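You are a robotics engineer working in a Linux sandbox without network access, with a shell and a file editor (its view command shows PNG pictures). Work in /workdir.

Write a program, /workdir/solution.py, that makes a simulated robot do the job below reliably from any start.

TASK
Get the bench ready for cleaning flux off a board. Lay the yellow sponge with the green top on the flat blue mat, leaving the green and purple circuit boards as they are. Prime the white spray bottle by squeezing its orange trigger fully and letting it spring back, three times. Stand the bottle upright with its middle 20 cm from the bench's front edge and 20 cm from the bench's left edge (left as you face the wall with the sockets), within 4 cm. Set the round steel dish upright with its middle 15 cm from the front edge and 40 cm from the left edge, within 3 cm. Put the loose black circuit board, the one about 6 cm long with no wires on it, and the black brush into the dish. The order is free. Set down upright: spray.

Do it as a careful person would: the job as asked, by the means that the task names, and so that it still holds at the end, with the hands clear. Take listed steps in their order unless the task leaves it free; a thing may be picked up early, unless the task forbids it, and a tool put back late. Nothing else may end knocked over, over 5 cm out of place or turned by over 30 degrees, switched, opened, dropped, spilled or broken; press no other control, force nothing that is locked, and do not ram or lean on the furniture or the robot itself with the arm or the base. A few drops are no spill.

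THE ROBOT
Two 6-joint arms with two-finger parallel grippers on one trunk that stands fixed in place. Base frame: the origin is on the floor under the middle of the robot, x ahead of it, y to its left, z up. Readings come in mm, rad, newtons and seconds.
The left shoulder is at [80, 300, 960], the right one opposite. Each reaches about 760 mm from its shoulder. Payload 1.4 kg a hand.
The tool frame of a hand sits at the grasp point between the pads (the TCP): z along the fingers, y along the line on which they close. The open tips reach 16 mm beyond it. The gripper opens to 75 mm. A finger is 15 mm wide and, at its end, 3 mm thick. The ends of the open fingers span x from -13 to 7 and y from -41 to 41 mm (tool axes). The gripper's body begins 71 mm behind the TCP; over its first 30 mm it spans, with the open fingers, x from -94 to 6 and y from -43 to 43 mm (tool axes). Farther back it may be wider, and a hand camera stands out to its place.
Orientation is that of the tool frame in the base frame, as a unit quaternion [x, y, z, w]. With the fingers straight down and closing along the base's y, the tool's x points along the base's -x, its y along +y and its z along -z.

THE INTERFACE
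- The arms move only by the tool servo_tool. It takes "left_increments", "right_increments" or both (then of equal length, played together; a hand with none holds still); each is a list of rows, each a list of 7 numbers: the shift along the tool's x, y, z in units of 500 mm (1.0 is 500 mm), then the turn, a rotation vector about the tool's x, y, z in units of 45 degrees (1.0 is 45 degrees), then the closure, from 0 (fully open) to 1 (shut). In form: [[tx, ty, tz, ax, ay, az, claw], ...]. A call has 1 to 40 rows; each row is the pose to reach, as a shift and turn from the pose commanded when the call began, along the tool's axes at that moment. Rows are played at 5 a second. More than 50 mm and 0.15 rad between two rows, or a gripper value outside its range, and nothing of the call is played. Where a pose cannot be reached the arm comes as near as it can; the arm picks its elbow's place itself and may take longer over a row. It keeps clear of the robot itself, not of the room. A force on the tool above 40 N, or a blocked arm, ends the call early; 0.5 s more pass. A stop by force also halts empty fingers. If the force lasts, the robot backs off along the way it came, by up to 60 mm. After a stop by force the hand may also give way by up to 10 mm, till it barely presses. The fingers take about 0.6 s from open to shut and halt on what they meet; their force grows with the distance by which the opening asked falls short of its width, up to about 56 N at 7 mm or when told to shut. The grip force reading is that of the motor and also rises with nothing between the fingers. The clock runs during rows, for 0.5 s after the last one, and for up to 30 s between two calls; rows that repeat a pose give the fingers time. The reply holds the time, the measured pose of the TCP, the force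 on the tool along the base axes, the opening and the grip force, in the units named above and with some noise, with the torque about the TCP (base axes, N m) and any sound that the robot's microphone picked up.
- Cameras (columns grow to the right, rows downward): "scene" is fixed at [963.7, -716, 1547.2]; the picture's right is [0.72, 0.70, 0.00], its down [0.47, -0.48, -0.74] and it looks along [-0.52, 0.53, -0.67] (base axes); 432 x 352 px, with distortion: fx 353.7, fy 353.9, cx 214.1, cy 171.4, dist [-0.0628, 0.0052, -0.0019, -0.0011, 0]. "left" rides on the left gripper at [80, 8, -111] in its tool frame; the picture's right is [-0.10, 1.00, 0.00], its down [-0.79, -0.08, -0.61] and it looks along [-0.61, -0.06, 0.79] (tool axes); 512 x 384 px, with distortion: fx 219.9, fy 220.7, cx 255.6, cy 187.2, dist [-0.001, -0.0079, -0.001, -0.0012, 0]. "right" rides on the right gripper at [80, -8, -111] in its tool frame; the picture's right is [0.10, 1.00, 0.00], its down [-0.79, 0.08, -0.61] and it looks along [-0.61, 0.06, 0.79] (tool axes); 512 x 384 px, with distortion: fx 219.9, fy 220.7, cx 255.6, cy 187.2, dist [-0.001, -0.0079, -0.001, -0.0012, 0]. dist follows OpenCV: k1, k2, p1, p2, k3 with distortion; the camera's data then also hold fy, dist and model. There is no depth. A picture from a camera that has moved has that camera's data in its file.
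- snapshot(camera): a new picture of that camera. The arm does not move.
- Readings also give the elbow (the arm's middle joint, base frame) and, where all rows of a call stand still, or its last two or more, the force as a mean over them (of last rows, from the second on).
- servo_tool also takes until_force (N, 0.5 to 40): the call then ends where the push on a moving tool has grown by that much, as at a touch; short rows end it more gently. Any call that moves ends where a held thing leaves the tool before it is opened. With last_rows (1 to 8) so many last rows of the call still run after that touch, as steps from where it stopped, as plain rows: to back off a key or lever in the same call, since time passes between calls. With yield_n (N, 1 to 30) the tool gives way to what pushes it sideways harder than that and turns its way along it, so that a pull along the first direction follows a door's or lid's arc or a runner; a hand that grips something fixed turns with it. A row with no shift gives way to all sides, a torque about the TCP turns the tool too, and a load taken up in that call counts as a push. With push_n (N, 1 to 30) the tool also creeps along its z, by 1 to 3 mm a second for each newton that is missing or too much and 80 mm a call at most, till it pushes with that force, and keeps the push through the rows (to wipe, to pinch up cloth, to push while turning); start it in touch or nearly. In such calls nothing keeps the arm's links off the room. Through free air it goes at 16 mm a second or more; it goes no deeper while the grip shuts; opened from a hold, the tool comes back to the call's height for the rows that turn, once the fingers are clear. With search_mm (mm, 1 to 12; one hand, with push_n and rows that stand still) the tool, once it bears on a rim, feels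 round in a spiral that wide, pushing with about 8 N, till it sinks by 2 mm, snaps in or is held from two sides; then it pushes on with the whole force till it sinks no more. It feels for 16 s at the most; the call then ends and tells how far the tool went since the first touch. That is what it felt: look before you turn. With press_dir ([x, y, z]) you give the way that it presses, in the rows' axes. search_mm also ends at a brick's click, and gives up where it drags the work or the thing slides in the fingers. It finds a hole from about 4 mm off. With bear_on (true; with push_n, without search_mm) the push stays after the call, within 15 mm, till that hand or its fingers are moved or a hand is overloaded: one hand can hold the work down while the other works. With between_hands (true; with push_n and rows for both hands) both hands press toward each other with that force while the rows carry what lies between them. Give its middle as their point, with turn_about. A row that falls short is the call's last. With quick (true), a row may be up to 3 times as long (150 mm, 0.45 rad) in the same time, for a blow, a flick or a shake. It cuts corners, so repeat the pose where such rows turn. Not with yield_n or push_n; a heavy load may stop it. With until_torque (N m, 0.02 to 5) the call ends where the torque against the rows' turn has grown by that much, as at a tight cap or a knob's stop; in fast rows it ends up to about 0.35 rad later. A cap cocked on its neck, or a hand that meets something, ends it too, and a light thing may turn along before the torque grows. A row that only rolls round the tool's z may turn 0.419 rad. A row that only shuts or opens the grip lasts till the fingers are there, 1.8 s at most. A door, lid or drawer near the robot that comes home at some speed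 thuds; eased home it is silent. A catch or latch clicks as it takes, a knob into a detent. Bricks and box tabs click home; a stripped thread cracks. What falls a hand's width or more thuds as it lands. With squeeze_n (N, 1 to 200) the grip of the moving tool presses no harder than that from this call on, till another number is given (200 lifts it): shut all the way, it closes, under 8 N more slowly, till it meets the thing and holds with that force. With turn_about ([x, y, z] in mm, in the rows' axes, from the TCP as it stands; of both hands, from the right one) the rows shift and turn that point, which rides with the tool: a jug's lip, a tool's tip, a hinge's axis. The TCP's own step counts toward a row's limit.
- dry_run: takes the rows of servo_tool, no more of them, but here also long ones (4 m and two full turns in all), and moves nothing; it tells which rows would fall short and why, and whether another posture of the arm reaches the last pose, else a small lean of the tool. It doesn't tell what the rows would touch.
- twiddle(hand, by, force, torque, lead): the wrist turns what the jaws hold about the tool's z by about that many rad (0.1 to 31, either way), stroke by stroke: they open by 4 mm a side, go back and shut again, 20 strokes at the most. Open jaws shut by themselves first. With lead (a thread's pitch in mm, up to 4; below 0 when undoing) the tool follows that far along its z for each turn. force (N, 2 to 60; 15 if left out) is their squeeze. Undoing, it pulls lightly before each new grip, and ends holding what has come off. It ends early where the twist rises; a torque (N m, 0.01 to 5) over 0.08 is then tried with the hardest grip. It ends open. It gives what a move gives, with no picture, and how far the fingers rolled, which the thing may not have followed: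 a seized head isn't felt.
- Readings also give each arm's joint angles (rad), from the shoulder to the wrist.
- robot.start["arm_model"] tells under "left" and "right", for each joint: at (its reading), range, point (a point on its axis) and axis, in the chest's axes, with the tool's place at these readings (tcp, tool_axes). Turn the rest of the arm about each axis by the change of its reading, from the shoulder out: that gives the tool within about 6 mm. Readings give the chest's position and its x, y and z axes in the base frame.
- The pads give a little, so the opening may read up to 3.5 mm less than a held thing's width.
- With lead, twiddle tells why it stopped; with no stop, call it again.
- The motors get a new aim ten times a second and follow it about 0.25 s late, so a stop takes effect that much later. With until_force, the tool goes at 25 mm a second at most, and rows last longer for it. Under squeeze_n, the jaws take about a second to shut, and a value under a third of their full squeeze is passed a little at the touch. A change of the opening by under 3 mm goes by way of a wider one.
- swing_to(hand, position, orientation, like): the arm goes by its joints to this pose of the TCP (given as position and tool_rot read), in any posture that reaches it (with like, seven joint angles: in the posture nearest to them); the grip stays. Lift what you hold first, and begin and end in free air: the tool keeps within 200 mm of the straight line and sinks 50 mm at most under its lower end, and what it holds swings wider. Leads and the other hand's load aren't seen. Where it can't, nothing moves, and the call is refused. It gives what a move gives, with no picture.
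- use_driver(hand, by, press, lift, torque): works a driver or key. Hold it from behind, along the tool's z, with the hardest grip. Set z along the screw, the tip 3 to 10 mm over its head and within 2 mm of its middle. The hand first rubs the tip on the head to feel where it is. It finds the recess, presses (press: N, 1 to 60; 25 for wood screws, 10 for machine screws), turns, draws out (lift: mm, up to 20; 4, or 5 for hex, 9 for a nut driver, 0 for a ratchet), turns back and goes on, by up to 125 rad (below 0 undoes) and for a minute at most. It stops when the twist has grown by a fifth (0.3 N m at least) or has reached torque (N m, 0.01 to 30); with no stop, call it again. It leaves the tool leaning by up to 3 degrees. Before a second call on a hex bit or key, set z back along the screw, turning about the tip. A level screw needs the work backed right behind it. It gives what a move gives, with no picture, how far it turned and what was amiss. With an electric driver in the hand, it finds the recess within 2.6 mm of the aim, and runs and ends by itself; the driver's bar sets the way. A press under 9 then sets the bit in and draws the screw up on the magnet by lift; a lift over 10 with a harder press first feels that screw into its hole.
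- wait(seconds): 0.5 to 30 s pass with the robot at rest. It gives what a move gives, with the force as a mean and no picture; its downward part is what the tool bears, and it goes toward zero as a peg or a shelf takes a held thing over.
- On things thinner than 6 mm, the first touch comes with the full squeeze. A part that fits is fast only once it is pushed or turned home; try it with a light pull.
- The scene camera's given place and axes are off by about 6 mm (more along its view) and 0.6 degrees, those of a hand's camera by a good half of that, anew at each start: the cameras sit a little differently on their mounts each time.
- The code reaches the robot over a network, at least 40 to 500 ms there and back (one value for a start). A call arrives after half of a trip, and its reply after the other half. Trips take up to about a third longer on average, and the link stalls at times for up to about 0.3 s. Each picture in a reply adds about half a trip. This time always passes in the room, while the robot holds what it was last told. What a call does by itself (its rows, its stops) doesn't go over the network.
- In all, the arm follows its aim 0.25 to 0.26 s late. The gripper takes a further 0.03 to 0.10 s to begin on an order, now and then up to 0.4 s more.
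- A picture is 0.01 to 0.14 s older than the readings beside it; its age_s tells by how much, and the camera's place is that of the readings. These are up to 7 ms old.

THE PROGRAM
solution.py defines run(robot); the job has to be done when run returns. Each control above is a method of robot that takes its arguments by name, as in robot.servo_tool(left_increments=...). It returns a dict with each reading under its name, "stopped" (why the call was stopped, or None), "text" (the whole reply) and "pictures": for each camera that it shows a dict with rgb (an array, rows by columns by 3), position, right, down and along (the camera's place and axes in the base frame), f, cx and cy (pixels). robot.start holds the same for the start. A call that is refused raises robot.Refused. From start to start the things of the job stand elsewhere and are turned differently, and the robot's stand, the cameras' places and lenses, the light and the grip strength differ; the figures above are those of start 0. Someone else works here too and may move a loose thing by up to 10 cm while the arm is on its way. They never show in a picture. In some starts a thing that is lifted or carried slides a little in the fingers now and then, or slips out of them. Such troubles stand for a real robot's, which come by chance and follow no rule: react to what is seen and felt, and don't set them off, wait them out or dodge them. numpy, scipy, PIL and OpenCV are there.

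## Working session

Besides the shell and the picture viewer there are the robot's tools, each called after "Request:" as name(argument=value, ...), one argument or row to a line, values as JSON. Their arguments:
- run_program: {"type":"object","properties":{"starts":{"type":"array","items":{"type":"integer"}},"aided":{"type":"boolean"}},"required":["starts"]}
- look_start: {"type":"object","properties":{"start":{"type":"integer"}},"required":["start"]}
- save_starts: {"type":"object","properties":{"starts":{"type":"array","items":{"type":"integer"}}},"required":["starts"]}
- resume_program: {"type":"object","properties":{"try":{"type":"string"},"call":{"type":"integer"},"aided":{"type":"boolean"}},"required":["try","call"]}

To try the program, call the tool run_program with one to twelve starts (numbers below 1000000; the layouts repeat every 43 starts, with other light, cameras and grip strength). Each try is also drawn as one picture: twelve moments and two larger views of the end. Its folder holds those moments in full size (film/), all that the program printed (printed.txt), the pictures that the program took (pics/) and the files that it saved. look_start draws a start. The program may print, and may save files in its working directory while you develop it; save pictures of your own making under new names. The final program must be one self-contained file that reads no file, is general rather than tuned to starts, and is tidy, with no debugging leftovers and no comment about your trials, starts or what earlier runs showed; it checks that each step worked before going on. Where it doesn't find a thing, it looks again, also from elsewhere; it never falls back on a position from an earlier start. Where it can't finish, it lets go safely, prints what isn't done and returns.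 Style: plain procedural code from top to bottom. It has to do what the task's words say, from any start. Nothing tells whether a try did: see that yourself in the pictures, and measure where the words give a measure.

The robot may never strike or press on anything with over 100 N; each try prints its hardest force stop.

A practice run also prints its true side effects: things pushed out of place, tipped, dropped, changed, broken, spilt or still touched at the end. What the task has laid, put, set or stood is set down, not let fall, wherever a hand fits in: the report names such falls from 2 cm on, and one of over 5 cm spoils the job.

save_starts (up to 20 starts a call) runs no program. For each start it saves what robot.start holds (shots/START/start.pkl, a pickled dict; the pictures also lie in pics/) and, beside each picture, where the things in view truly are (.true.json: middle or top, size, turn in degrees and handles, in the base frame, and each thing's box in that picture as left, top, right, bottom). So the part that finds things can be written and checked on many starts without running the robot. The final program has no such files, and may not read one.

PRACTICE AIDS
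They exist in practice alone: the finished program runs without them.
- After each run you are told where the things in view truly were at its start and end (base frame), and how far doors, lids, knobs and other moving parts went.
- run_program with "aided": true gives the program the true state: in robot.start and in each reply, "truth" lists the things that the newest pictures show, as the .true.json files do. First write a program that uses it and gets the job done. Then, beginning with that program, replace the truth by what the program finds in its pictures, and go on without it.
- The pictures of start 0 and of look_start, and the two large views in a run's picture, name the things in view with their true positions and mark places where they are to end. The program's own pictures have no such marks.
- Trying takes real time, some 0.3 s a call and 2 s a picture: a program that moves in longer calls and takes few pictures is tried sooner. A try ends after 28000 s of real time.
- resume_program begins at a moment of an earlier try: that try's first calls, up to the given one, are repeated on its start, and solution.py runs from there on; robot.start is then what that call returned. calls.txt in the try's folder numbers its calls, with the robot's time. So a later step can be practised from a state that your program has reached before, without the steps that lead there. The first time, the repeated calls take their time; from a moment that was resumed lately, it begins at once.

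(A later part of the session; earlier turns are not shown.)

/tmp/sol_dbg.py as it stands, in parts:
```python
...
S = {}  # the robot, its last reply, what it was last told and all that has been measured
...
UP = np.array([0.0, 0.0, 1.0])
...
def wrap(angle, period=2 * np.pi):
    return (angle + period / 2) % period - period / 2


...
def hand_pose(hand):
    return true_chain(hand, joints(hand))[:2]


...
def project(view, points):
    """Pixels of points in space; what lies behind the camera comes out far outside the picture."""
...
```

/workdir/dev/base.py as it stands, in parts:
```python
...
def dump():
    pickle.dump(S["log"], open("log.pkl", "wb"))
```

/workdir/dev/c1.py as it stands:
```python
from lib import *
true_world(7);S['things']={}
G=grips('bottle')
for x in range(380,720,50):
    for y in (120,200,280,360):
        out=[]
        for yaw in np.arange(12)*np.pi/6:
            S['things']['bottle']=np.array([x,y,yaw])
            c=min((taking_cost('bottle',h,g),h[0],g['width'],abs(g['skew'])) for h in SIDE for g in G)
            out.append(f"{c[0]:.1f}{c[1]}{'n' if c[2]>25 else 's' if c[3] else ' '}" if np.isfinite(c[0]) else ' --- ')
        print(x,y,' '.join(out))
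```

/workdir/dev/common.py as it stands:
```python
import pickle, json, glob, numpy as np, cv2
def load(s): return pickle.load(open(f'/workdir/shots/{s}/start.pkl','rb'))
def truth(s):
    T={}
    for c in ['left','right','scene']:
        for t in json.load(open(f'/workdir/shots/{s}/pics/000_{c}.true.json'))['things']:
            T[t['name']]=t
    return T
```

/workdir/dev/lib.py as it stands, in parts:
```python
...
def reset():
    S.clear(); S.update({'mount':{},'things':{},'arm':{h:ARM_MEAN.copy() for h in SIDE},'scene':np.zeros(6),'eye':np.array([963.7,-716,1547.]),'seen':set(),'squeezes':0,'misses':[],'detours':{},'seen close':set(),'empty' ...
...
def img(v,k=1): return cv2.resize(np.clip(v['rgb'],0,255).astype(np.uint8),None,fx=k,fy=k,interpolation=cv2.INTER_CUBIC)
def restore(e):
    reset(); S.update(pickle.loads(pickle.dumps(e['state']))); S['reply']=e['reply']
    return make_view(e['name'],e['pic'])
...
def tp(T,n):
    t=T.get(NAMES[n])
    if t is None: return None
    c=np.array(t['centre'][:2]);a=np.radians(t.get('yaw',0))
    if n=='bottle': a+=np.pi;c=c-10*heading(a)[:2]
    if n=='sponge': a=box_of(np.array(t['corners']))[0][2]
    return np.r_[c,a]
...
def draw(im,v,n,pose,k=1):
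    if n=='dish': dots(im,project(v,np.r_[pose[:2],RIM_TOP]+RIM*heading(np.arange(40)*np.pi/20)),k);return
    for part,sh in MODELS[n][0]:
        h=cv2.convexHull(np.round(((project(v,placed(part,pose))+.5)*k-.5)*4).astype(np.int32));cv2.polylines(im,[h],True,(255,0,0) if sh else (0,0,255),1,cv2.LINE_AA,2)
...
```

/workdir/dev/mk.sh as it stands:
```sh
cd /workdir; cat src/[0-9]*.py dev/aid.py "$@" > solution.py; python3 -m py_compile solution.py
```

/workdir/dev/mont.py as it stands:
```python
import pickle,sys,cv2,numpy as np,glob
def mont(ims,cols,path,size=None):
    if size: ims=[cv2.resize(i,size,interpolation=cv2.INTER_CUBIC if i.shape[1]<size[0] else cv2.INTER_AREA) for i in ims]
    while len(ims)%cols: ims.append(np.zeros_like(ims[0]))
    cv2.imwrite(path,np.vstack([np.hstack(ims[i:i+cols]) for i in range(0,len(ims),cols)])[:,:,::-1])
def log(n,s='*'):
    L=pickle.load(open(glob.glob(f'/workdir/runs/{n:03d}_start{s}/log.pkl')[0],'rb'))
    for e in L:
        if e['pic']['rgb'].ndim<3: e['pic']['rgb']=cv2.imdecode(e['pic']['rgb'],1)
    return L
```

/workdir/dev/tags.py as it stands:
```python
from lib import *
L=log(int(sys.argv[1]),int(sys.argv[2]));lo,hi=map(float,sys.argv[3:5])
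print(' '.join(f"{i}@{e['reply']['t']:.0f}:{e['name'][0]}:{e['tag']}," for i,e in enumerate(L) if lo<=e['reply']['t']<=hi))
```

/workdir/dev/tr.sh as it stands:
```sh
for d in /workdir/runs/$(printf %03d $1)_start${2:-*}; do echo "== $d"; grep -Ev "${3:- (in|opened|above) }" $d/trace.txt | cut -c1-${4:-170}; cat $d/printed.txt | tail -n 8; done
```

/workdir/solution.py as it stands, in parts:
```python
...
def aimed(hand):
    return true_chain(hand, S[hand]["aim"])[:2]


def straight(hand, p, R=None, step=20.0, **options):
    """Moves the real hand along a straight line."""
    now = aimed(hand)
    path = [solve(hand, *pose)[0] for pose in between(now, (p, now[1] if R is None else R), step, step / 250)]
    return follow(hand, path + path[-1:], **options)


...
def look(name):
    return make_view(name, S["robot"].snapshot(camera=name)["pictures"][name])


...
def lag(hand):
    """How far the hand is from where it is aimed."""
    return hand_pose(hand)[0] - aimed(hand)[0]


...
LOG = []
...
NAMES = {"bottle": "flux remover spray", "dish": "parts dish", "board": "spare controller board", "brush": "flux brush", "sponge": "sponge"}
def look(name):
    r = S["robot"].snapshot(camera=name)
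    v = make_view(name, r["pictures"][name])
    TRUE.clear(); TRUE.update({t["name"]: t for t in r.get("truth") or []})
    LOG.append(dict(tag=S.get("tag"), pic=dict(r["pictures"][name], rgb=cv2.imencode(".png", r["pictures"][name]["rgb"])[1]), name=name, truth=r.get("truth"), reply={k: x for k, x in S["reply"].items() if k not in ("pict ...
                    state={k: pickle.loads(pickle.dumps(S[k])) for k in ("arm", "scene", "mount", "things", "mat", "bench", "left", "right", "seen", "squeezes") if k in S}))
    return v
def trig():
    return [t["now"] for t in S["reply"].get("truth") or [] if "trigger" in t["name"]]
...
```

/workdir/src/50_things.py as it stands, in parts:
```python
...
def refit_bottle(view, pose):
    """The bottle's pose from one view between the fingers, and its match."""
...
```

```bash
cd /workdir/dev; sh tr.sh 23 269 ' (above|settled|half|open) ' 200 | sed -n 14,45p; sh tr.sh 23 283 ' (above|settled|half|open) ' 200 | sed -n 3,25p
```

```text
142   seg [-0.6 -1.8  0.3] 58.00 [650. 142. 859.] sponge [653. 136. 844.] yNone tNone
142 carried True 58.00 [-0.6 -1.8  0.3]
147 down [ 0.4 -1.7  3.9] [ 0.9 -0.6  1.6]
149 opened [-0.6 -1.  -0.9] [-4.8  1.9  0.6]
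165 check bottle [2. 5.] z912 t0 | dish [-2.  0.] z821 t0 | board [0. 5.] z806 t0 | brush [-0.  3.] z805 t7 | sponge [1. 4.] z820 tNone
165 move bottle left [557.4 249.5   1.6] [525.2 137.5   1.3] 4.77 1.35 31 33.00
182 fit [0.3 2.2 0. ] 0.93968475
186 fit [0.5 0.7 0. ] 0.94185585
196 grip True 31.90 51.40 [-0.5  0.8 -0.7]
198   borne [-0.7  1.8  0.6] [-3.2  1.3 -1.9]
200   lifted [ 0.5  1.6 -0.1] [ 0.2 -0.1 -2.7]
203   seg [-0.3  0.7 -1.4] 31.90 [531. 176. 989.] bottle [540. 183. 943.] y-98.0 t3
205   seg [ 1.1  0.5 -0.2] 31.90 [521. 139. 990.] bottle [532. 144. 945.] y-106.0 t3
205 carried True 31.90 [ 1.1  0.5 -0.2]
211 down [ 0.9 -0.5  1. ] [-1.5  0.4 -2.6]
215 opened [-0.   0.  -0.4] [-0.8  0.3  0.8]
215 centre [-2.2 -2.5  7.9] 0.14 0.79
220 centre [-2.4  0.6  2.6] 0.17 0.79
233 check bottle [1. 6.] z912 t0 | dish [-2. -0.] z821 t0 | board [0. 5.] z806 t0 | brush [-0.  3.] z805 t7 | sponge [1. 4.] z820 tNone
233 move bottle right [480.9 121.8   1. ] [521.1 139.2   1. ] 1.14 1.00 22 33.00
252 fit [2.5 2.2 0.1] 0.92270154
260 fit [-1.4  1.4  0. ] 0.89588296
268 grip True 23.80 50.80 [1.1 0.4 0.8]
270   borne [1.3 1.3 2.2] [-5.4 -5.1 -6.2]
272   lifted [1.5 0.6 4. ] [-4.6 -5.6 -7.2]
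274   seg [1.5 0.3 2.9] 23.80 [ 523.  139. 1044.] bottle [523. 143. 946.] y-120.0 t0
275 carried True 23.80 [0.2 0.1 0. ]
287 down [ 1.2 -0.2 12.9] [-10.6  -9.  -10.2]
290 opened [-1.3 -1.2  2.7] [-1.3 -0.7 -0.5]
302 check bottle [-0.  4.] z912 t0 | dish [-2. -0.] z821 t0 | board [0. 5.] z806 t0 | brush [-1.  3.] z805 t7 | sponge [1. 4.] z820 tNone
302 prime left 1.50
340 fit [ 1.4  1.9 -0. ] 0.92246765
107 calibration left 458 0.30 0.98
107 calibration right 427 0.35 0.97
107 check bottle [3. 3.] z912 t0 | dish [-0. -6.] z821 t0 | board [1. 1.] z806 t0 | brush [-3. -6.] z805 t7 | sponge [-0. -2.] z816 tNone
107 move bottle left [438.  261.7  -0.2] [461.2 330.3   0. ] 3.99 1.00 22 33.00
132 fit [ 1.8  1.6 -0. ] 0.86943865
137 fit [0.6 0.3 0. ] 0.83677614
146 grip True 23.80 51.70 [-0.  -1.1 -0.3]
148   borne [ 0.8 -0.   1.3] [ 2.3 -1.4  1.3]
150 stopped: stopped in row 7 (left hand): the held thing left the tool; the commanded pose is now the measured one
150   lifted [0. 0. 0.] [-0.4  0.2 -0.4]
150 carried False 0.00 [0. 0. 0.]
152 opened [-0.2  0.   0.8] [ 1.1 -0.2  0.6]
161 check bottle [2. 3.] z912 t0 | dish [-1. -6.] z821 t0 | board [1. 1.] z806 t0 | brush [-2. -6.] z805 t7 | sponge [ 0. -2.] z816 tNone
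161 move bottle left [436.2 263.4  -0.1] [421.2 330.3   0. ] 4.96 0.60 22 33.00
178 fit [ 6.8 -1.3 -0. ] 0.66398644
184 fit [3.  1.8 0. ] 0.62238973
192 grip True 23.70 51.90 [ 0.5 -0.2 -0.2]
194   borne [0.9 0.2 0.5] [-1.8  0.2 -4.5]
196   lifted [0.7 0.5 1.3] [-4.9 -0.1 -8.3]
198   seg [-0.5  2.5  2.4] 23.70 [ 421.  333. 1043.] bottle [418. 334. 947.] y180.0 t0
200 carried True 23.70 [ 0.4 -0.1  0.6]
205 down [ 1.2 -1.   1.5] [ 4.4  0.4 -1.4]
209 opened [-0.3 -0.7 -0. ] [-0.6  0.1  0.2]
```

```bash
cd /workdir/dev; python3 tags.py 23 269 180 240; cat > t.py <<'E'
from lib import *
L=log(23,269);ims=[]
for i,e in enumerate(L):
    if 185<e['reply']['t']<235:
        v=restore(e);T={t['name']:t for t in e['truth'] or []};b=T.get('flux remover spray')
        p,R=hand_pose('left')
        print(i,e['tag'],round(e['reply']['t']),b and (tp(T,'bottle'),b['centre'],b['tilt']),'est',S['things']['bottle'],'hand',p,np.arctan2(R[1,2],R[0,2]).round(2),e['reply']['left_grip_width'])
        if e['name']!='scene':
            im=img(v);f,sc=refit_bottle(v,S['things']['bottle']);print(f,sc);draw(im,v,'bottle',f);ims.append(im)
while len(ims)%3: ims.append(0*ims[0])
cv2.imwrite('a.png',np.vstack([np.hstack(ims[i:i+3]) for i in range(0,len(ims),3)])[...,::-1])
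E
python3 t.py; awk '$1>210 && $1<232' ../runs/023_start269/joints.txt | cut -c1-220
```

```text
28@182:l:hover 0.6 bottle, 29@186:l:hover 0 bottle, 30@205:l:held bottle, 31@215:l:held bottle, 32@220:l:held bottle, 33@226:l:left bottle, 34@233:s:review,
29 hover 0 bottle 186 (array([555.35, 245.01,   1.61]), [555.0, 255.0, 912.0], 0) est [556.38 251.23   7.98] hand [504.25 236.5  968.27] 0.27 75.1
[560.82 252.97   7.97] 0.9492692368633526
30 held bottle 205 (array([529.24, 134.39,   1.29]), [532.0, 144.0, 945.0], 3) est [556.86 251.91   7.98] hand [521.49 138.58 989.85] -0.12 31.9
[556.86 251.91   7.98] 0.0
31 held bottle 215 (array([527.58, 129.3 ,   1.33]), [530.0, 139.0, 913.0], 3) est [526.1  137.03   1.31] hand [520.34 138.07 956.65] -0.11 47.4
[532.4  132.3    1.16] 0.7919360349026412
32 held bottle 220 (array([530.75, 129.26,   1.34]), [533.0, 139.0, 914.0], 4) est [532.4  132.3    1.16] hand [526.94 134.62 955.29] -0.11 47.4
[534.8  133.03   1.15] 0.7886684465619446
33 left bottle 226 (array([478.41, 116.71,   0.98]), [484.0, 125.0, 913.0], 1) est [534.8  133.03   1.15] hand [441.92 144.41 967.14] -0.11 75.1
[532.84 146.27   1.29] 0.21518390114434155
34 review 233 (array([479.41, 115.71,   0.98]), [485.0, 124.0, 912.0], 0) est [534.8  133.03   1.15] hand [ 194.59  425.23 1061.66] 0.73 75.1
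210.8 l n7 [433,223,2302,-725,1856,57] [1,57,38,-95,0,0] [2,59,37,-95,5,1] [0,0,-7,9,-1,-5] [1000,1000,1000,-1000,-675,-912] [-2,-2,-3,1,2,-2] [0.9,-0.5,1.0]
212.8 l n6 [433,223,2302,-725,1856,57] [0,0,0,0,0,0] [2,2,5,-5,-1,-3] [2,2,-2,4,-2,-8] [1000,1000,1000,-1000,-675,-912] [0,0,0,0,0,0] [-0.2,-1.1,-0.9]
215.2 l n3 [433,223,2302,-725,1856,57] [0,0,0,0,0,0] [-2,-2,0,2,0,-2] [0,0,-2,6,-2,-10] [1000,1000,1000,-1000,-675,-912] [0,0,0,0,0,0] [-0.0,0.0,-0.4]
217.4 l n4 [436,250,2265,-715,1859,58] [3,27,-37,10,3,1] [2,27,-28,10,1,4] [-1,0,7,6,-4,-7] [1000,1000,-1000,1000,580,-571] [0,0,0,0,0,0] [-2.0,1.0,-3.9]
218.8 l n2 [436,250,2265,-715,1859,58] [0,0,0,0,0,0] [3,5,-5,-5,14,7] [2,5,2,1,10,0] [1000,1000,-1000,-1000,1000,1000] [0,0,-5,-2,3,3] [-0.6,0.8,-3.0]
220.4 l n2 [436,250,2265,-715,1859,58] [0,0,0,0,0,0] [-3,-5,0,5,-8,1] [-1,0,2,6,2,1] [-1000,-1000,-1000,-1000,-1000,1000] [-1,-2,-6,-2,-1,3] [-0.7,1.1,-1.8]
223.6 l n9 [530,-79,2538,-648,1950,84] [95,-330,272,67,91,26] [96,-322,278,93,89,23] [1,7,7,32,0,-2] [1000,-1000,1000,1000,1000,1000] [-1,-2,-6,-2,-1,3] [-4.5,2.5,-12.7]
224.8 l n1 [530,-79,2538,-648,1950,84] [0,0,0,0,0,0] [1,0,0,-5,5,5] [2,7,7,27,5,3] [1000,-1000,1000,1000,1000,1000] [-1,-2,-6,-2,-1,3] [-4.1,2.4,-11.5]
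```

View /workdir/dev/a.png

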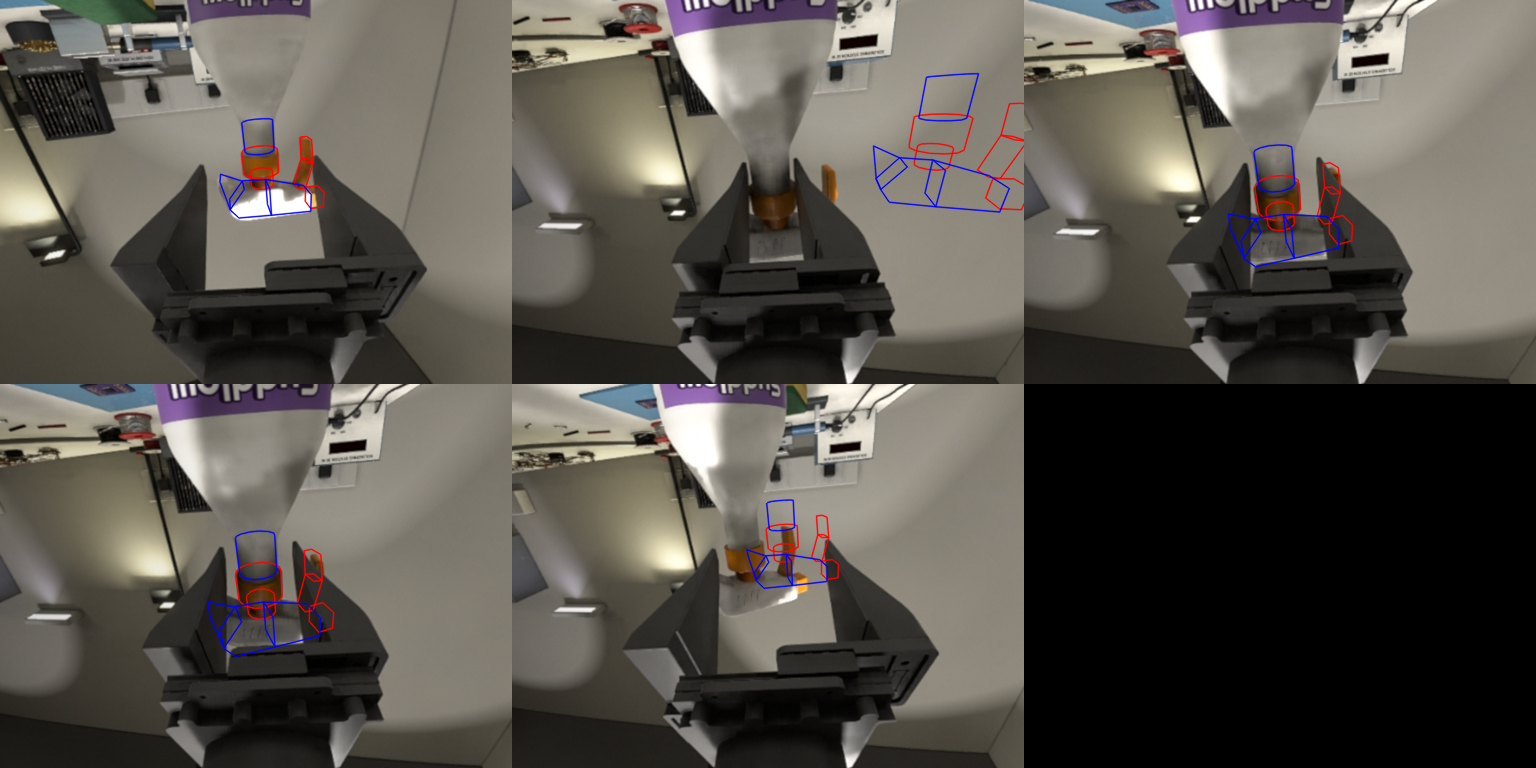

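```bash
cd /workdir/dev; cat > f4.py <<'E'
from lib import *
for d in sorted(glob.glob('/workdir/runs/0*_start*/log.pkl')):
    r,s=d.split('/')[-2].split('_start');r,s=int(r),int(s)
    if r not in map(int,sys.argv[1:]): continue
    L=log(r,s)
    for i,e in enumerate(L):
        if e['tag']=='left bottle':
            j=i-1
            while L[j-1]['tag']=='held bottle': j-=1
            h=e['name'];w=L[j]['reply'][h+'_grip_width']
            def b(e):
                T={t['name']:t for t in e['truth'] or []};t=T.get('flux remover spray');return t and (tp(T,'bottle'),t['tilt'],t['centre'][2])
            reset();S.update(L[j]['state']);S['reply']=L[j]['reply'];R=hand_pose(h)[1]
            a,z=b(L[j]),b(L[i+1])
            if a and z: print(r,s,h[0],'w',w,'tilt',np.arccos(-R[2,2]).round(2),'az',wrap(np.arctan2(R[1,2],R[0,2])-a[0][2]).round(2),'held t',a[1],[b(x) and b(x)[1:] for x in L[j+1:i+1]],'moved',(z[0]-a[0]).round(1))
E
python3 f4.py 13 14 16 17 21 22 23
```

```text
13 1 l w 23.8 tilt 0.8 az -3.13 held t 1 [(0, 912.0)] moved [ 1.1 -0.1 -0. ]
13 3 r w 23.7 tilt 1.4 az -3.14 held t 1 [(0, 912.0)] moved [8. 5. 0.]
13 9 l w 23.9 tilt 0.79 az -3.11 held t 1 [(0, 912.0)] moved [ 2. -1.  0.]
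14 18 r w 23.7 tilt 1.4 az -0.02 held t 1 [(0, 912.0)] moved [ 3.8  1.  -0. ]
14 5 l w 32.5 tilt 1.35 az -1.5 held t 4 [(0, 912.0)] moved [-7.7  0.9  0. ]
14 7 r w 32.0 tilt 1.47 az 1.69 held t 2 [(0, 912.0)] moved [-166.7  290.9    0.1]
14 7 r w 32.4 tilt 1.45 az 1.69 held t 4 [(0, 912.0)] moved [-153.   406.9    0.1]
16 11 l w 32.2 tilt 1.35 az -1.55 held t 2 [(0, 912.0)] moved [-4.5  0.9  0.1]
16 14 l w 24.1 tilt 0.81 az 3.14 held t 0 [(0, 912.0)] moved [-2.  0.  0.]
16 24 r w 23.7 tilt 1.4 az 0.02 held t 1 [(0, 912.0)] moved [3. 2. 0.]
16 24 r w 23.7 tilt 1.2 az 0.0 held t 1 [(0, 912.0)] moved [1. 3. 0.]
16 25 l w 23.9 tilt 1.39 az 0.01 held t 1 [(0, 912.0)] moved [0. 2. 0.]
16 25 r w 23.9 tilt 1.2 az 0.01 held t 1 [(0, 912.0)] moved [-7.8 -1.1  0. ]
16 28 l w 24.0 tilt 0.8 az -3.14 held t 1 [(0, 912.0)] moved [-1.  0.  0.]
16 7 r w 23.7 tilt 1.48 az 3.13 held t 5 [(0, 912.0)] moved [ 5.2  2.  -0. ]
16 7 r w 23.9 tilt 1.4 az -3.14 held t 0 [(0, 912.0)] moved [-1.  0.  0.]
17 0 l w 23.7 tilt 0.99 az 0.01 held t 0 [(0, 912.0)] moved [0. 1. 0.]
17 10 l w 23.7 tilt 0.61 az 3.14 held t 1 [(0, 912.0)] moved [2. 0. 0.]
17 11 l w 23.7 tilt 0.8 az 3.14 held t 1 [(0, 912.0)] moved [ 2. -1.  0.]
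17 12 r w 23.9 tilt 1.4 az -0.02 held t 1 [(0, 912.0)] moved [2. 4. 0.]
17 13 l w 23.6 tilt 0.8 az -3.14 held t 1 [(0, 912.0)] moved [ 1. -2.  0.]
17 2 l w 23.7 tilt 0.59 az -3.14 held t 1 [(0, 912.0)] moved [-1. -1.  0.]
17 24 r w 23.6 tilt 1.4 az 0.02 held t 1 [(0, 912.0)] moved [0. 2. 0.]
17 24 r w 23.9 tilt 1.2 az 0.02 held t 1 [(0, 912.0)] moved [1. 3. 0.]
17 8 l w 23.8 tilt 0.8 az 0.01 held t 1 [(0, 912.0)] moved [-4.  1.  0.]
21 1 l w 0.0 tilt 0.87 az -3.12 held t 0 [(0, 912.0)] moved [0. 0. 0.]
21 1 l w 23.7 tilt 1.2 az 3.13 held t 1 [(0, 912.0)] moved [-2.  0.  0.]
21 1 l w 23.9 tilt 1.19 az 3.14 held t 1 [(0, 912.0)] moved [-1.  2.  0.]
21 15 l w 23.9 tilt 0.8 az 0.0 held t 2 [(0, 912.0)] moved [-3.  2.  0.]
21 16 l w 23.8 tilt 0.8 az 0.0 held t 1 [(0, 912.0)] moved [ 0. -3.  0.]
21 22 l w 32.4 tilt 1.35 az 1.47 held t 2 [(2, 913.0), (3, 913.0), (0, 912.0)] moved [-4.3  4.8 -0.1]
21 26 l w 0.0 tilt 0.9 az -3.11 held t 0 [(0, 912.0)] moved [0. 0. 0.]
21 26 l w 23.9 tilt 0.8 az 3.14 held t 1 [(0, 912.0)] moved [ 0. -1.  0.]
21 3 l w 23.9 tilt 0.8 az 3.13 held t 0 [(0, 912.0)] moved [-2.  0.  0.]
21 4 l w 24.0 tilt 1.2 az -3.14 held t 0 [(0, 912.0)] moved [ 0.2 -0.9  0. ]
21 5 l w 23.8 tilt 1.2 az -0.0 held t 1 [(0, 912.0)] moved [-1. -1.  0.]
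21 6 l w 23.7 tilt 0.8 az -3.13 held t 1 [(0, 912.0)] moved [ 1. -1.  0.]
21 6 l w 24.2 tilt 0.6 az 3.14 held t 0 [(0, 912.0)] moved [2.1 0.1 0. ]
21 67 l w 24.1 tilt 0.8 az 0.03 held t 1 [(0, 912.0)] moved [ 4.1 -1.2  0. ]
21 67 l w 23.8 tilt 0.99 az -0.01 held t 1 [(0, 912.0)] moved [ 3. -3.  0.]
21 68 l w 23.5 tilt 0.6 az 0.0 held t 0 [(0, 912.0)] moved [-2.  0.  0.]
21 68 l w 23.9 tilt 0.8 az -0.01 held t 0 [(0, 912.0)] moved [-0.8 -0.9 -0. ]
21 9 l w 24.0 tilt 0.6 az -3.13 held t 0 [(0, 912.0)] moved [-3. -2.  0.]
21 9 l w 23.7 tilt 0.6 az -3.13 held t 0 [(0, 912.0)] moved [0. 1. 0.]
22 14 r w 23.7 tilt 1.4 az -0.02 held t 0 [(0, 912.0)] moved [-0.2  0.  -0. ]
22 17 l w 23.9 tilt 0.81 az 3.14 held t 0 [(0, 912.0)] moved [-1.  1.  0.]
22 18 r w 32.5 tilt 1.5 az -1.5 held t 0 [(0, 912.0), (1, 913.0), (1, 913.0), (0, 912.0)] moved [ 1.7 -4.2  0.2]
22 19 l w 23.9 tilt 1.0 az 3.12 held t 1 [(0, 912.0)] moved [ 0. -1.  0.]
22 20 l w 23.6 tilt 0.8 az -3.13 held t 1 [(0, 912.0)] moved [0. 1. 0.]
22 21 l w 23.8 tilt 1.0 az -0.01 held t 1 [(0, 912.0)] moved [ 5.2  1.1 -0. ]
22 23 l w 23.8 tilt 0.99 az -0.01 held t 0 [(0, 912.0)] moved [-4.  5.  0.]
22 25 l w 23.9 tilt 0.6 az -0.01 held t 1 [(0, 912.0)] moved [2. 1. 0.]
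22 25 l w 23.8 tilt 0.81 az 0.01 held t 0 [(0, 912.0)] moved [-2. -1.  0.]
22 27 l w 23.7 tilt 0.8 az 3.13 held t 0 [(0, 912.0)] moved [-1.  0.  0.]
22 28 l w 24.0 tilt 0.81 az -3.14 held t 0 [(0, 912.0)] moved [0. 0. 0.]
22 29 l w 23.9 tilt 1.0 az 0.01 held t 1 [(0, 912.0)] moved [2. 0. 0.]
22 7 l w 23.8 tilt 0.8 az -0.01 held t 1 [(0, 912.0)] moved [-1.8 -1.9 -0. ]
23 100 l w 24.0 tilt 0.8 az -3.14 held t 0 [(0, 912.0)] moved [0. 0. 0.]
23 111 l w 23.7 tilt 0.81 az -0.01 held t 0 [(0, 912.0)] moved [2. 0. 0.]
23 111 l w 23.7 tilt 0.8 az -0.01 held t 2 [(0, 912.0)] moved [ 1.2 -4.9 -0. ]
23 131 l w 23.8 tilt 0.61 az 3.14 held t 0 [(0, 912.0)] moved [-1.  1.  0.]
23 150 l w 23.7 tilt 1.0 az 0.01 held t 1 [(0, 912.0)] moved [0. 1. 0.]
23 177 l w 23.8 tilt 1.0 az 0.01 held t 1 [(0, 912.0)] moved [-2.  1.  0.]
23 193 l w 23.9 tilt 1.0 az -0.02 held t 0 [(0, 912.0)] moved [ 0.2  0.1 -0. ]
23 223 l w 23.9 tilt 1.0 az 0.0 held t 1 [(0, 912.0)] moved [ 2.9 -0.8 -0. ]
23 235 l w 23.8 tilt 0.8 az 3.13 held t 0 [(0, 912.0)] moved [-5.  1.  0.]
23 269 l w 31.9 tilt 1.35 az -1.41 held t 3 [(3, 913.0), (4, 914.0), (1, 913.0)] moved [-49.8 -18.7  -0.3]
23 269 r w 23.8 tilt 1.0 az -0.02 held t 0 [(0, 912.0)] moved [-2.2 -7.9 -0. ]
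23 283 l w 0.0 tilt 1.15 az -0.01 held t 0 [(0, 912.0)] moved [0. 0. 0.]
23 283 l w 23.7 tilt 0.61 az -0.0 held t 0 [(0, 912.0)] moved [ 0. -1.  0.]
23 283 l w 24.0 tilt 0.8 az 0.01 held t 0 [(0, 912.0)] moved [ 0.2 -2.9 -0. ]
23 310 l w 24.0 tilt 0.99 az -3.14 held t 1 [(0, 912.0)] moved [0. 1. 0.]
23 327 l w 24.0 tilt 1.0 az 3.13 held t 1 [(0, 912.0)] moved [ 2.1  3.9 -0. ]
```

```bash
cd /workdir/dev; python3 c1.py; cat > t.py <<'E'
from lib import *
for s in range(30):
    try: T=truth(s)
    except Exception as e: continue
    print(s,tp(T,'bottle'),end='; ')
E
python3 t.py
```

```text
380 120 0.6l  0.6r  0.6r  0.6ls 0.0l  0.0l  0.0l  0.3r  0.0r  0.3r  0.6l  1.1l 
380 200 1.1l  0.6l  0.6r  0.6r  0.0l  0.0l  0.0l  0.0l  0.3r  0.6r  0.6l  1.1l 
380 280 1.6l  0.6l  0.9r  0.9r  0.6ls 0.0l  0.0l  0.0l  0.6ls 0.9r  1.2ls 1.1l 
380 360 1.1l  1.1l  0.6l  1.7ls 1.1ls 0.0l  0.0l  0.0l  0.0l  1.4ls 1.7ls 0.6l 
430 120 0.6l  0.6l  0.6r  0.6r  0.0l  0.0l  0.0l  0.3l  0.3r  0.6r  0.6l  0.6l 
430 200 0.6l  0.6l  0.6r  0.9r  0.0l  0.0l  0.0l  0.0l  0.6r  0.9r  0.6l  0.6l 
430 280 1.1l  0.6l  0.9r  1.2r  0.3l  0.0l  0.0l  0.0l  0.6ls 1.2r  0.6l  0.6l 
430 360 1.1l  0.6l  0.6l  1.7ls 0.9ls 0.0l  0.0l  0.0l  0.0l  1.4ls 1.2ls 0.6l 
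480 120 0.6l  0.6l  0.6r  0.9ls 0.0l  0.0l  0.0l  0.3l  0.4r  0.9r  0.6l  0.6l 
480 200 0.6l  0.6l  0.9r  1.2r  0.0l  0.0l  0.0l  0.0l  0.9r  1.2r  0.6l  0.6l 
480 280 0.6l  0.6l  1.2ls 1.8rs 0.3l  0.0l  0.0l  0.0l  0.6ls 1.8rs 0.6l  0.6l 
480 360 0.6l  0.6l  0.6l  1.7ls 0.9ls 0.0l  0.0l  0.0l  0.3l  1.4ls 1.2ls 0.6l 
530 120 0.6l  0.6l  0.6r  1.2ls 0.3l  0.0l  0.0l  0.3l  0.6r  1.2ls 0.6l  0.6l 
530 200 0.6l  0.6l  0.9r  1.4ls 0.3l  0.0l  0.0l  0.0l  0.9r  1.7ls 0.6l  0.6l 
530 280 0.6l  0.6l  1.2ls 2.8ln 0.6l  0.0l  0.0l  0.0l  0.9ls 2.0ls 0.6l  0.6l 
530 360 0.6l  0.6l  0.6l  1.7ls 0.9ls 0.0l  0.0l  0.0l  0.3l  1.9ls 1.2ls 0.6l 
580 120 0.6l  0.6l  0.9r  1.4ls 0.4l  0.3l  0.3l  0.6l  0.9r  1.4ls 0.6l  0.6l 
580 200 0.6l  0.6l  1.2r  2.3rs 0.6l  0.3l  0.0l  0.3l  1.2r  1.7ls 0.6l  0.6l 
580 280 0.6l  0.6l  1.1l  2.8ln 0.6l  0.3l  0.0l  0.3l  1.1l  2.0ls 0.6l  0.6l 
580 360 0.6l  0.6l  0.6l  1.7ls 1.2ls 0.3l  0.0l  0.3l  0.6l  2.8ln 1.2ls 0.6l 
630 120 0.6l  0.9l  1.2r  1.8ls 0.8l  0.6l  0.6l  0.9l  1.2r  1.8ls 0.8l  0.6l 
630 200 0.6l  0.6l  1.7ls 2.8ln 0.9l  0.3l  0.3l  0.6l  1.8ls 2.0ls 0.9l  0.6l 
630 280 0.6l  0.6l  1.2ls 2.8ln 1.2ls 0.3l  0.3l  0.3l  1.2ls 2.7ls 1.2ls 0.6l 
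630 360 0.6l  0.6l  0.9l  2.3ls 1.4ls 0.6l  0.3l  0.3l  0.9l  2.8ln 1.4ls 0.6l 
680 120 0.9l  1.2l  2.3ls 2.8ln 1.2l  0.8l  0.9l  1.2l  2.8ln 2.3ls 1.2l  0.8l 
680 200 0.6l  0.9l  1.8ls 2.8ln 1.2l  0.6l  0.6l  0.9l  1.8ls 2.3ls 1.2l  0.6l 
680 280 0.6l  0.6l  1.4ls 2.8ln 1.2l  0.6l  0.6l  0.6l  1.4ls 2.8ln 1.2l  0.6l 
680 360 0.6l  0.6l  1.2l  2.5ls 1.8ls 0.9l  0.6l  0.6l  1.2l  2.8ln 1.8ls 0.9l 
0 [629.84 253.12   0.91]; 1 [546.75 324.15   2.64]; 2 [435.   208.83   3.12]; 3 [469.22 260.93   4.59]; 4 [529.74 305.81   2.18]; 5 [619.42 311.66   1.2 ]; 6 [495.95 180.05   3.25]; 7 [440.26 294.85   4.89]; 8 [497.61 217.55   0.58]; 9 [394.66 213.59   3.4 ]; 10 [408.46 162.74   2.81]; 11 [555.35 245.01   1.61]; 12 [516.92 260.22   1.36]; 13 [473.15 300.43   2.11]; 14 [436.83 293.     1.55]; 15 [418.93 330.86   1.15]; 16 [476.01 290.65   0.03]; 17 [428.99 335.48   3.09]; 18 [506.3  219.02   1.5 ]; 19 [635.61 354.24   2.86]; 20 [476.69 340.17   2.06]; 21 [426.6  334.42   5.93]; 22 [590.59 236.66   4.45]; 23 [593.08 241.44   1.27]; 24 [557.1  158.61   0.14]; 25 [436.05 259.05   6.18]; 26 [561.99 275.48   3.09]; 27 [481.74 403.75   2.91]; 28 [420.42 245.4    4.36]; 29 [520.31 339.17   1.08]; 
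```

```bash
cd /workdir/dev; cat exp_block.py | head -40; awk '$0 ~ / (1[89][0-9]|2[0-2][0-9])\.[0-9]/' ../runs/023_start269/calls.txt | cut -c1-100 | head -40; head -3 ../runs/023_start269/calls.txt | cut -c1-200
```

```text
def run(robot):
    begin(robot); h="right"
    def off():
        p,R,_=chain(h,joints(h)); p0,R0=S[h]["told"]
        return f"pos {np.linalg.norm(p-p0):.1f} {np.round(p0-p)} rot {Rotation.from_matrix(R.T@R0).magnitude():.3f} F {S['reply'][h+'_force']}"
    S["seen"]={"bottle"}
    for R in (aim(0,0.0), aim(0,0.7)):
        p=np.array([450.,-350,900]); straight(h,p,R); swing(h,S[h]["aim"]); set_grip(h,0)
        straight(h,p-85*UP,R)
        for d in range(20,170,8):
            before=off()
            if not straight(h,p-(85+d)*UP,R,8):
                print("stopped at",d,S["reply"]["stopped"]);break
            print(d,off())
        straight(h,p,R); swing(h,S[h]["aim"])
72 181.9 s servo_tool
73 182.2 s snapshot
74 185.1 s servo_tool
75 186.3 s servo_tool
76 186.6 s snapshot
77 190.7 s servo_tool
78 193.3 s servo_tool
79 194.6 s servo_tool
80 196.1 s servo_tool
81 198.3 s servo_tool
82 200.4 s servo_tool
83 203.2 s servo_tool
84 205.2 s servo_tool
85 205.4 s snapshot
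86 206.9 s servo_tool
87 208.4 s servo_tool
88 210.8 s servo_tool
89 212.8 s servo_tool
90 215.2 s servo_tool
91 215.5 s snapshot
92 217.4 s servo_tool
93 218.8 s servo_tool
94 220.4 s servo_tool
95 220.7 s snapshot
96 223.6 s servo_tool
97 224.8 s servo_tool
98 225.7 s swing_to
99 225.9 s snapshot
1 4.2 s servo_tool
2 7.0 s servo_tool
3 7.3 s snapshot
```

```bash
cd /workdir/dev; cat > mkexp.py <<'E'
# python3 mkexp.py RUN START INDEX body.py : solution.py that goes on from a logged look
import sys,pickle,base64,os
from mont import log
e=log(int(sys.argv[1]),int(sys.argv[2]))[int(sys.argv[3])]
blob=base64.b64encode(pickle.dumps(e['state'])).decode()
open('/workdir/dev/exp.py','w').write(f'''
import base64
def B():
    t=[t for t in S["reply"].get("truth") or [] if t["name"]==NAMES["bottle"]]
    return t and (t[0]["centre"],t[0]["yaw"],t[0]["tilt"])
def run(robot):
    S.clear(); S.update({{"robot":robot,"reply":robot.start,"seen close":set(),"doubt":set(),"empty":[],"calibrated":True,"misses":[],"detours":{{}},"urgent":None,"eye":np.array([963.7,-716,1547.])}})
    S.update(pickle.loads(base64.b64decode("{blob}")))
    try:
        body()
    finally:
        pickle.dump(LOG, open("log.pkl", "wb"))
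'''+open(sys.argv[4]).read())
os.system('sh /workdir/dev/mk.sh dev/exp.py')
E
cat > x1.py <<'E'
def body():
    h="left"; p,R=aimed(h)
    for d in range(5,70,5):
        straight(h,p-d*R[:,2],R,5); look(h); look("scene")
        print(d,hand_pose(h)[0],lag(h),S["reply"][h+"_force"],S["reply"][h+"_grip_width"],B(),trig())
E
python3 mkexp.py 23 269 32 x1.py
```

```text
(no output)
```

Request:
resume_program(
  try="023_start269",
  call=95,
  aided=true,
)

```text
start 269: the program ran to its end; ended at 244 s after 39 calls; force stops 0; side effects: spray is still touched; picture: runs/024_start269/film.png
truly, at the start (base frame, mm): sponge middle [400.0, 87.0, 816.0]; blue heat-proof board middle [675.0, 30.0, 802.0], turned -90.0 degrees; flux remover spray middle [555.0, 255.0, 912.0], turned -88.0 degrees; flux remover spray trigger middle [554.0, 286.0, 980.0], turned to -0.0 degrees (shut 0.0, open 20.0); bench left corner top [500.0, 120.0, 800.0], turned -90.0 degrees; parts dish middle [414.0, -254.0, 821.0], turned 153.0 degrees; spare controller board middle [599.0, -323.0, 806.0], turned -154.0 degrees; flux brush middle [476.0, -427.0, 805.0], turned -155.0 degrees
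truly, at the end (base frame, mm): sponge middle [654.0, 137.0, 820.0]; blue heat-proof board middle [675.0, 30.0, 802.0], turned -90.0 degrees; flux remover spray middle [488.0, 142.0, 914.0], turned -113.0 degrees; flux remover spray trigger middle [490.0, 176.0, 980.0], turned to -0.0 degrees (shut 0.0, open 20.0); bench left corner top [500.0, 120.0, 800.0], turned -90.0 degrees; parts dish middle [414.0, -254.0, 821.0], turned 153.0 degrees; spare controller board middle [599.0, -323.0, 806.0], turned -154.0 degrees; flux brush middle [476.0, -427.0, 805.0], turned -155.0 degrees; green power board middle [675.0, 70.0, 809.0], turned -84.0 degrees; purple pasted board middle [665.0, -35.0, 806.0], turned -98.0 degrees; soldering iron middle [800.0, 124.0, 840.0], turned -90.0 degrees; iron cord middle [755.0, 302.0, 806.0]; iron stand middle [800.0, 120.0, 825.0], turned -90.0 degrees; brass wool pot middle [840.0, -20.0, 816.0], turned -90.0 degrees; solder reel middle [800.0, -111.0, 814.0], turned -90.0 degrees
truly, parts that move: flux remover spray trigger turns from 0 (shut) to 20 (open) degrees: -0 at the start, -0 to -0 on the way, -0 at the end; station heat dial turns from -80 (shut) to 80 (open) degrees: -80 at the start, -80 to -80 on the way, -80 at the end
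5 [521.7 136.2 954.4] [-1.2  2.1 -3.8] [3.7, -0.6, -1.5] 47.1 ([532.0, 141.0, 913.0], -105.0, 3) [-0.0]
10 [516.6 136.9 954.1] [-1.3  2.2 -5.1] [4.3, -1.5, -2.4] 47.1 ([529.0, 142.0, 913.0], -105.0, 2) [-0.0]
15 [511.6 137.5 953.6] [-1.5  2.3 -6.7] [3.6, 0.1, -3.1] 47.1 ([526.0, 142.0, 912.0], -104.0, 0) [-0.0]
20 [506.9 139.4 953.8] [-1.3  3.6 -7.7] [4.2, -0.9, -3.3] 47.1 ([523.0, 143.0, 913.0], -105.0, 1) [-0.0]
25 [501.6 139.9 953.8] [-1.8  3.6 -8.7] [3.6, -1.0, -2.4] 47.1 ([520.0, 144.0, 913.0], -105.0, 3) [-0.0]
30 [495.9 142.  953.7] [-2.7  5.2 -9.9] [3.8, -0.5, -3.1] 47.1 ([517.0, 144.0, 914.0], -106.0, 5) [-0.0]
35 [491.2 142.6 953.5] [ -2.6   5.3 -11.2] [5.0, -1.2, -2.8] 47.1 ([514.0, 145.0, 914.0], -106.0, 6) [-0.0]
40 [485.1 144.  953.5] [ -3.8   6.1 -12.3] [3.5, 0.7, -4.4] 47.1 ([510.0, 145.0, 914.0], -107.0, 8) [-0.0]
45 [481.2 146.3 952.9] [ -2.8   7.9 -14. ] [3.5, -1.5, -3.9] 47.1 ([508.0, 146.0, 914.0], -107.0, 9) [-0.0]
50 [475.5 146.  953. ] [ -3.7   7.  -15.1] [4.7, 0.3, -3.7] 47.1 ([504.0, 146.0, 914.0], -108.0, 10) [-0.0]
55 [470.5 146.5 953. ] [ -3.9   7.  -16.2] [5.0, -1.4, -4.1] 47.1 ([500.0, 145.0, 914.0], -108.0, 11) [-0.0]
60 [464.3 146.7 954.1] [ -5.2   6.7 -16.1] [4.1, -1.1, -3.7] 47.1 ([493.0, 143.0, 914.0], -111.0, 9) [-0.0]
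65 [458.7 147.3 954.3] [ -5.9   6.7 -17. ] [1.7, 0.2, -4.9] 47.1 ([488.0, 142.0, 914.0], -113.0, 9) [-0.0]
```

```bash
cd /workdir/dev; cat > t.py <<'E'
from lib import *
L=log(24,269);ims=[];sc=[]
for i in (0,8,16,24):
    v=restore(L[i]);ims.append(cv2.resize(img(v)[60:300,136:376],None,fx=1.6,fy=1.6,interpolation=cv2.INTER_CUBIC))
    v=restore(L[i+1]);x,y=project(v,np.array([510,140,970.])).astype(int);y=max(y,40)
    sc.append(cv2.resize(img(v)[y-40:y+40,x-40:x+40],(384,384),interpolation=cv2.INTER_CUBIC))
cv2.imwrite('a.png',np.vstack([np.hstack(ims),np.hstack(sc)])[...,::-1])
E
python3 t.py
```

```text
(no output)
```

View /workdir/dev/a.png

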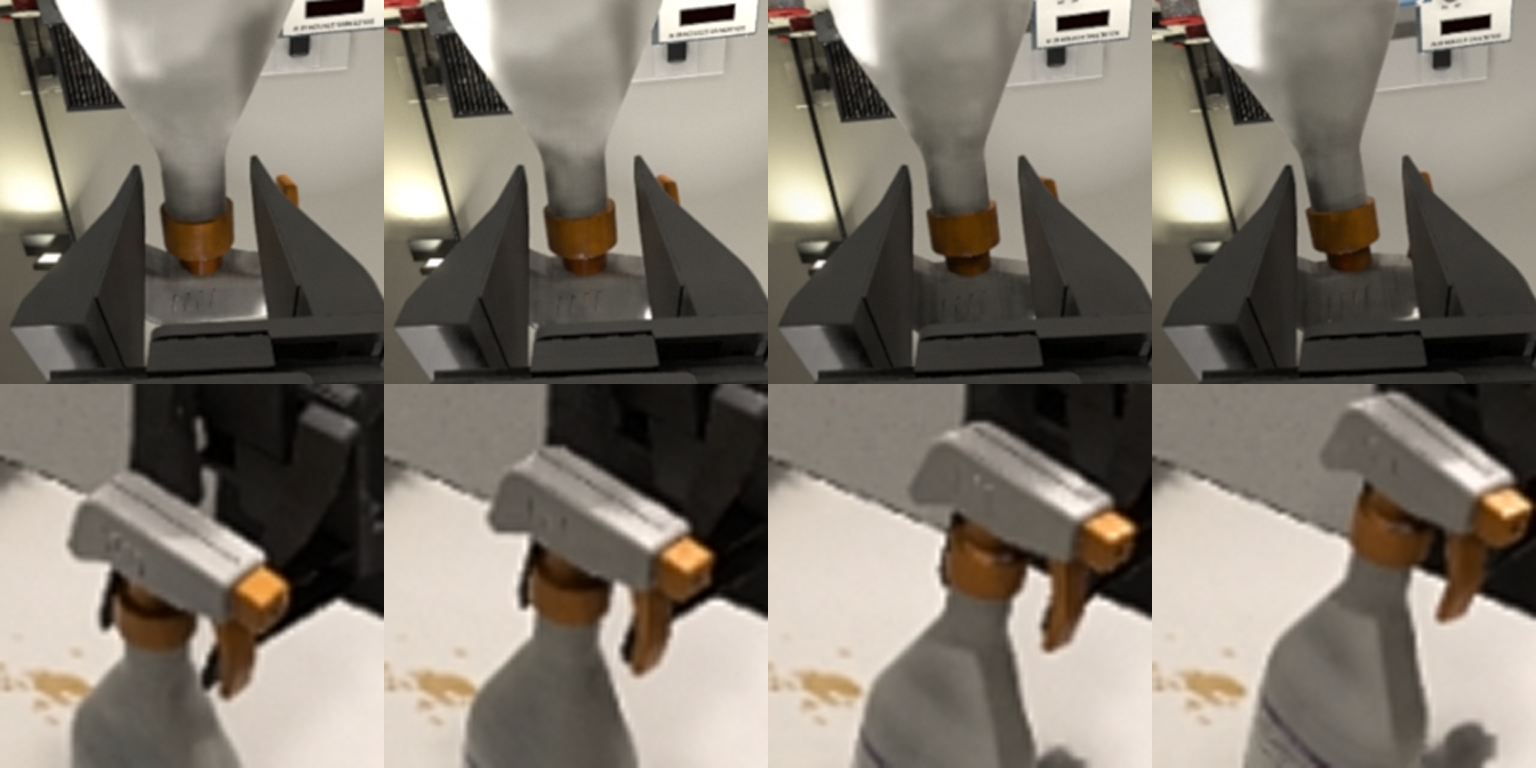

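```bash
cd /workdir/dev; cat > x1.py <<'E'
def body():
    h="left"; p,R=aimed(h)
    def tell(d): look(h); print(d,hand_pose(h)[0],lag(h),S["reply"][h+"_force"],S["reply"][h+"_grip_width"],B(),trig())
    for d in (3,6,9,12):
        straight(h,p-d*UP,R,4); tell(-d)
    p,R=aimed(h); back=R[:,2]*[1,1,0]
    for d in range(10,80,10):
        straight(h,p-d*back,R,10); tell(d)
E
python3 mkexp.py 23 269 32 x1.py
```

```text
(no output)
```

Request:
resume_program(
  try="023_start269",
  call=95,
  aided=true,
)

```text
start 269: the program ran to its end; ended at 236 s after 22 calls; force stops 0; side effects: none; picture: runs/025_start269/film.png
truly, at the start (base frame, mm): sponge middle [400.0, 87.0, 816.0]; blue heat-proof board middle [675.0, 30.0, 802.0], turned -90.0 degrees; flux remover spray middle [555.0, 255.0, 912.0], turned -88.0 degrees; flux remover spray trigger middle [554.0, 286.0, 980.0], turned to -0.0 degrees (shut 0.0, open 20.0); bench left corner top [500.0, 120.0, 800.0], turned -90.0 degrees; parts dish middle [414.0, -254.0, 821.0], turned 153.0 degrees; spare controller board middle [599.0, -323.0, 806.0], turned -154.0 degrees; flux brush middle [476.0, -427.0, 805.0], turned -155.0 degrees
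truly, at the end (base frame, mm): sponge middle [654.0, 137.0, 820.0]; blue heat-proof board middle [675.0, 30.0, 802.0], turned -90.0 degrees; flux remover spray middle [525.0, 142.0, 912.0], turned -103.0 degrees; flux remover spray trigger middle [532.0, 172.0, 980.0], turned to -0.0 degrees (shut 0.0, open 20.0); parts dish middle [414.0, -254.0, 821.0], turned 153.0 degrees; spare controller board middle [599.0, -323.0, 806.0], turned -154.0 degrees; flux brush middle [476.0, -427.0, 805.0], turned -155.0 degrees; green power board middle [675.0, 70.0, 809.0], turned -84.0 degrees; purple pasted board middle [665.0, -35.0, 806.0], turned -98.0 degrees; soldering iron middle [800.0, 124.0, 840.0], turned -90.0 degrees; iron cord middle [755.0, 302.0, 806.0]; iron stand middle [800.0, 120.0, 825.0], turned -90.0 degrees; brass wool pot middle [840.0, -20.0, 816.0], turned -90.0 degrees; solder reel middle [800.0, -111.0, 814.0], turned -90.0 degrees
truly, parts that move: flux remover spray trigger turns from 0 (shut) to 20 (open) degrees: -0 at the start, -0 to -0 on the way, -0 at the end; station heat dial turns from -80 (shut) to 80 (open) degrees: -80 at the start, -80 to -80 on the way, -80 at the end; station power key slides from 0 (shut) to 2 (open) mm: -0 at the start, -0 to -0 on the way, -0 at the end
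-3 [527.2 135.1 954.1] [-0.5  1.5  0. ] [-0.4, -0.6, 2.0] 47.2 ([535.0, 140.0, 914.0], -105.0, 5) [-0.0]
-6 [528.3 134.6 953.1] [0.6 1.  2. ] [-0.4, -0.1, 2.7] 47.2 ([535.0, 140.0, 914.0], -105.0, 5) [-0.0]
-9 [528.  134.  949.4] [0.3 0.5 1.3] [-0.7, 0.0, 3.1] 47.2 ([534.0, 140.0, 913.0], -104.0, 4) [-0.0]
-12 [528.5 134.5 947.4] [0.9 1.  2.3] [0.1, 0.1, 2.7] 47.2 ([533.0, 140.0, 913.0], -103.0, 4) [-0.0]
10 [518.1 135.1 943.5] [ 0.2  0.4 -1.5] [4.3, -0.4, -2.6] 47.2 ([526.0, 142.0, 912.0], -103.0, 0) [-0.0]
20 [509.7 135.7 949.5] [ 1.4 -0.   4.4] [2.9, -0.8, 1.1] 47.2 ([525.0, 142.0, 912.0], -103.0, 0) [-0.0]
30 [500.  137.3 947.8] [1.5 0.5 2.7] [3.2, -1.2, -1.9] 47.2 ([525.0, 142.0, 912.0], -103.0, 0) [-0.0]
40 [489.9 138.1 948. ] [1.  0.2 2.9] [3.3, -0.8, -1.5] 47.2 ([525.0, 142.0, 912.0], -103.0, 0) [-0.0]
50 [481.9 140.8 948.1] [2.7 1.8 3.1] [3.1, -1.6, -1.8] 47.2 ([525.0, 142.0, 912.0], -103.0, 0) [-0.0]
60 [471.6 142.1 948.5] [2.1 2.  3.4] [2.1, -1.0, -1.5] 47.2 ([525.0, 142.0, 912.0], -103.0, 0) [-0.0]
70 [461.2 142.7 947.7] [1.4 1.6 2.7] [2.7, -0.6, -1.3] 47.2 ([525.0, 142.0, 912.0], -103.0, 0) [-0.0]
```

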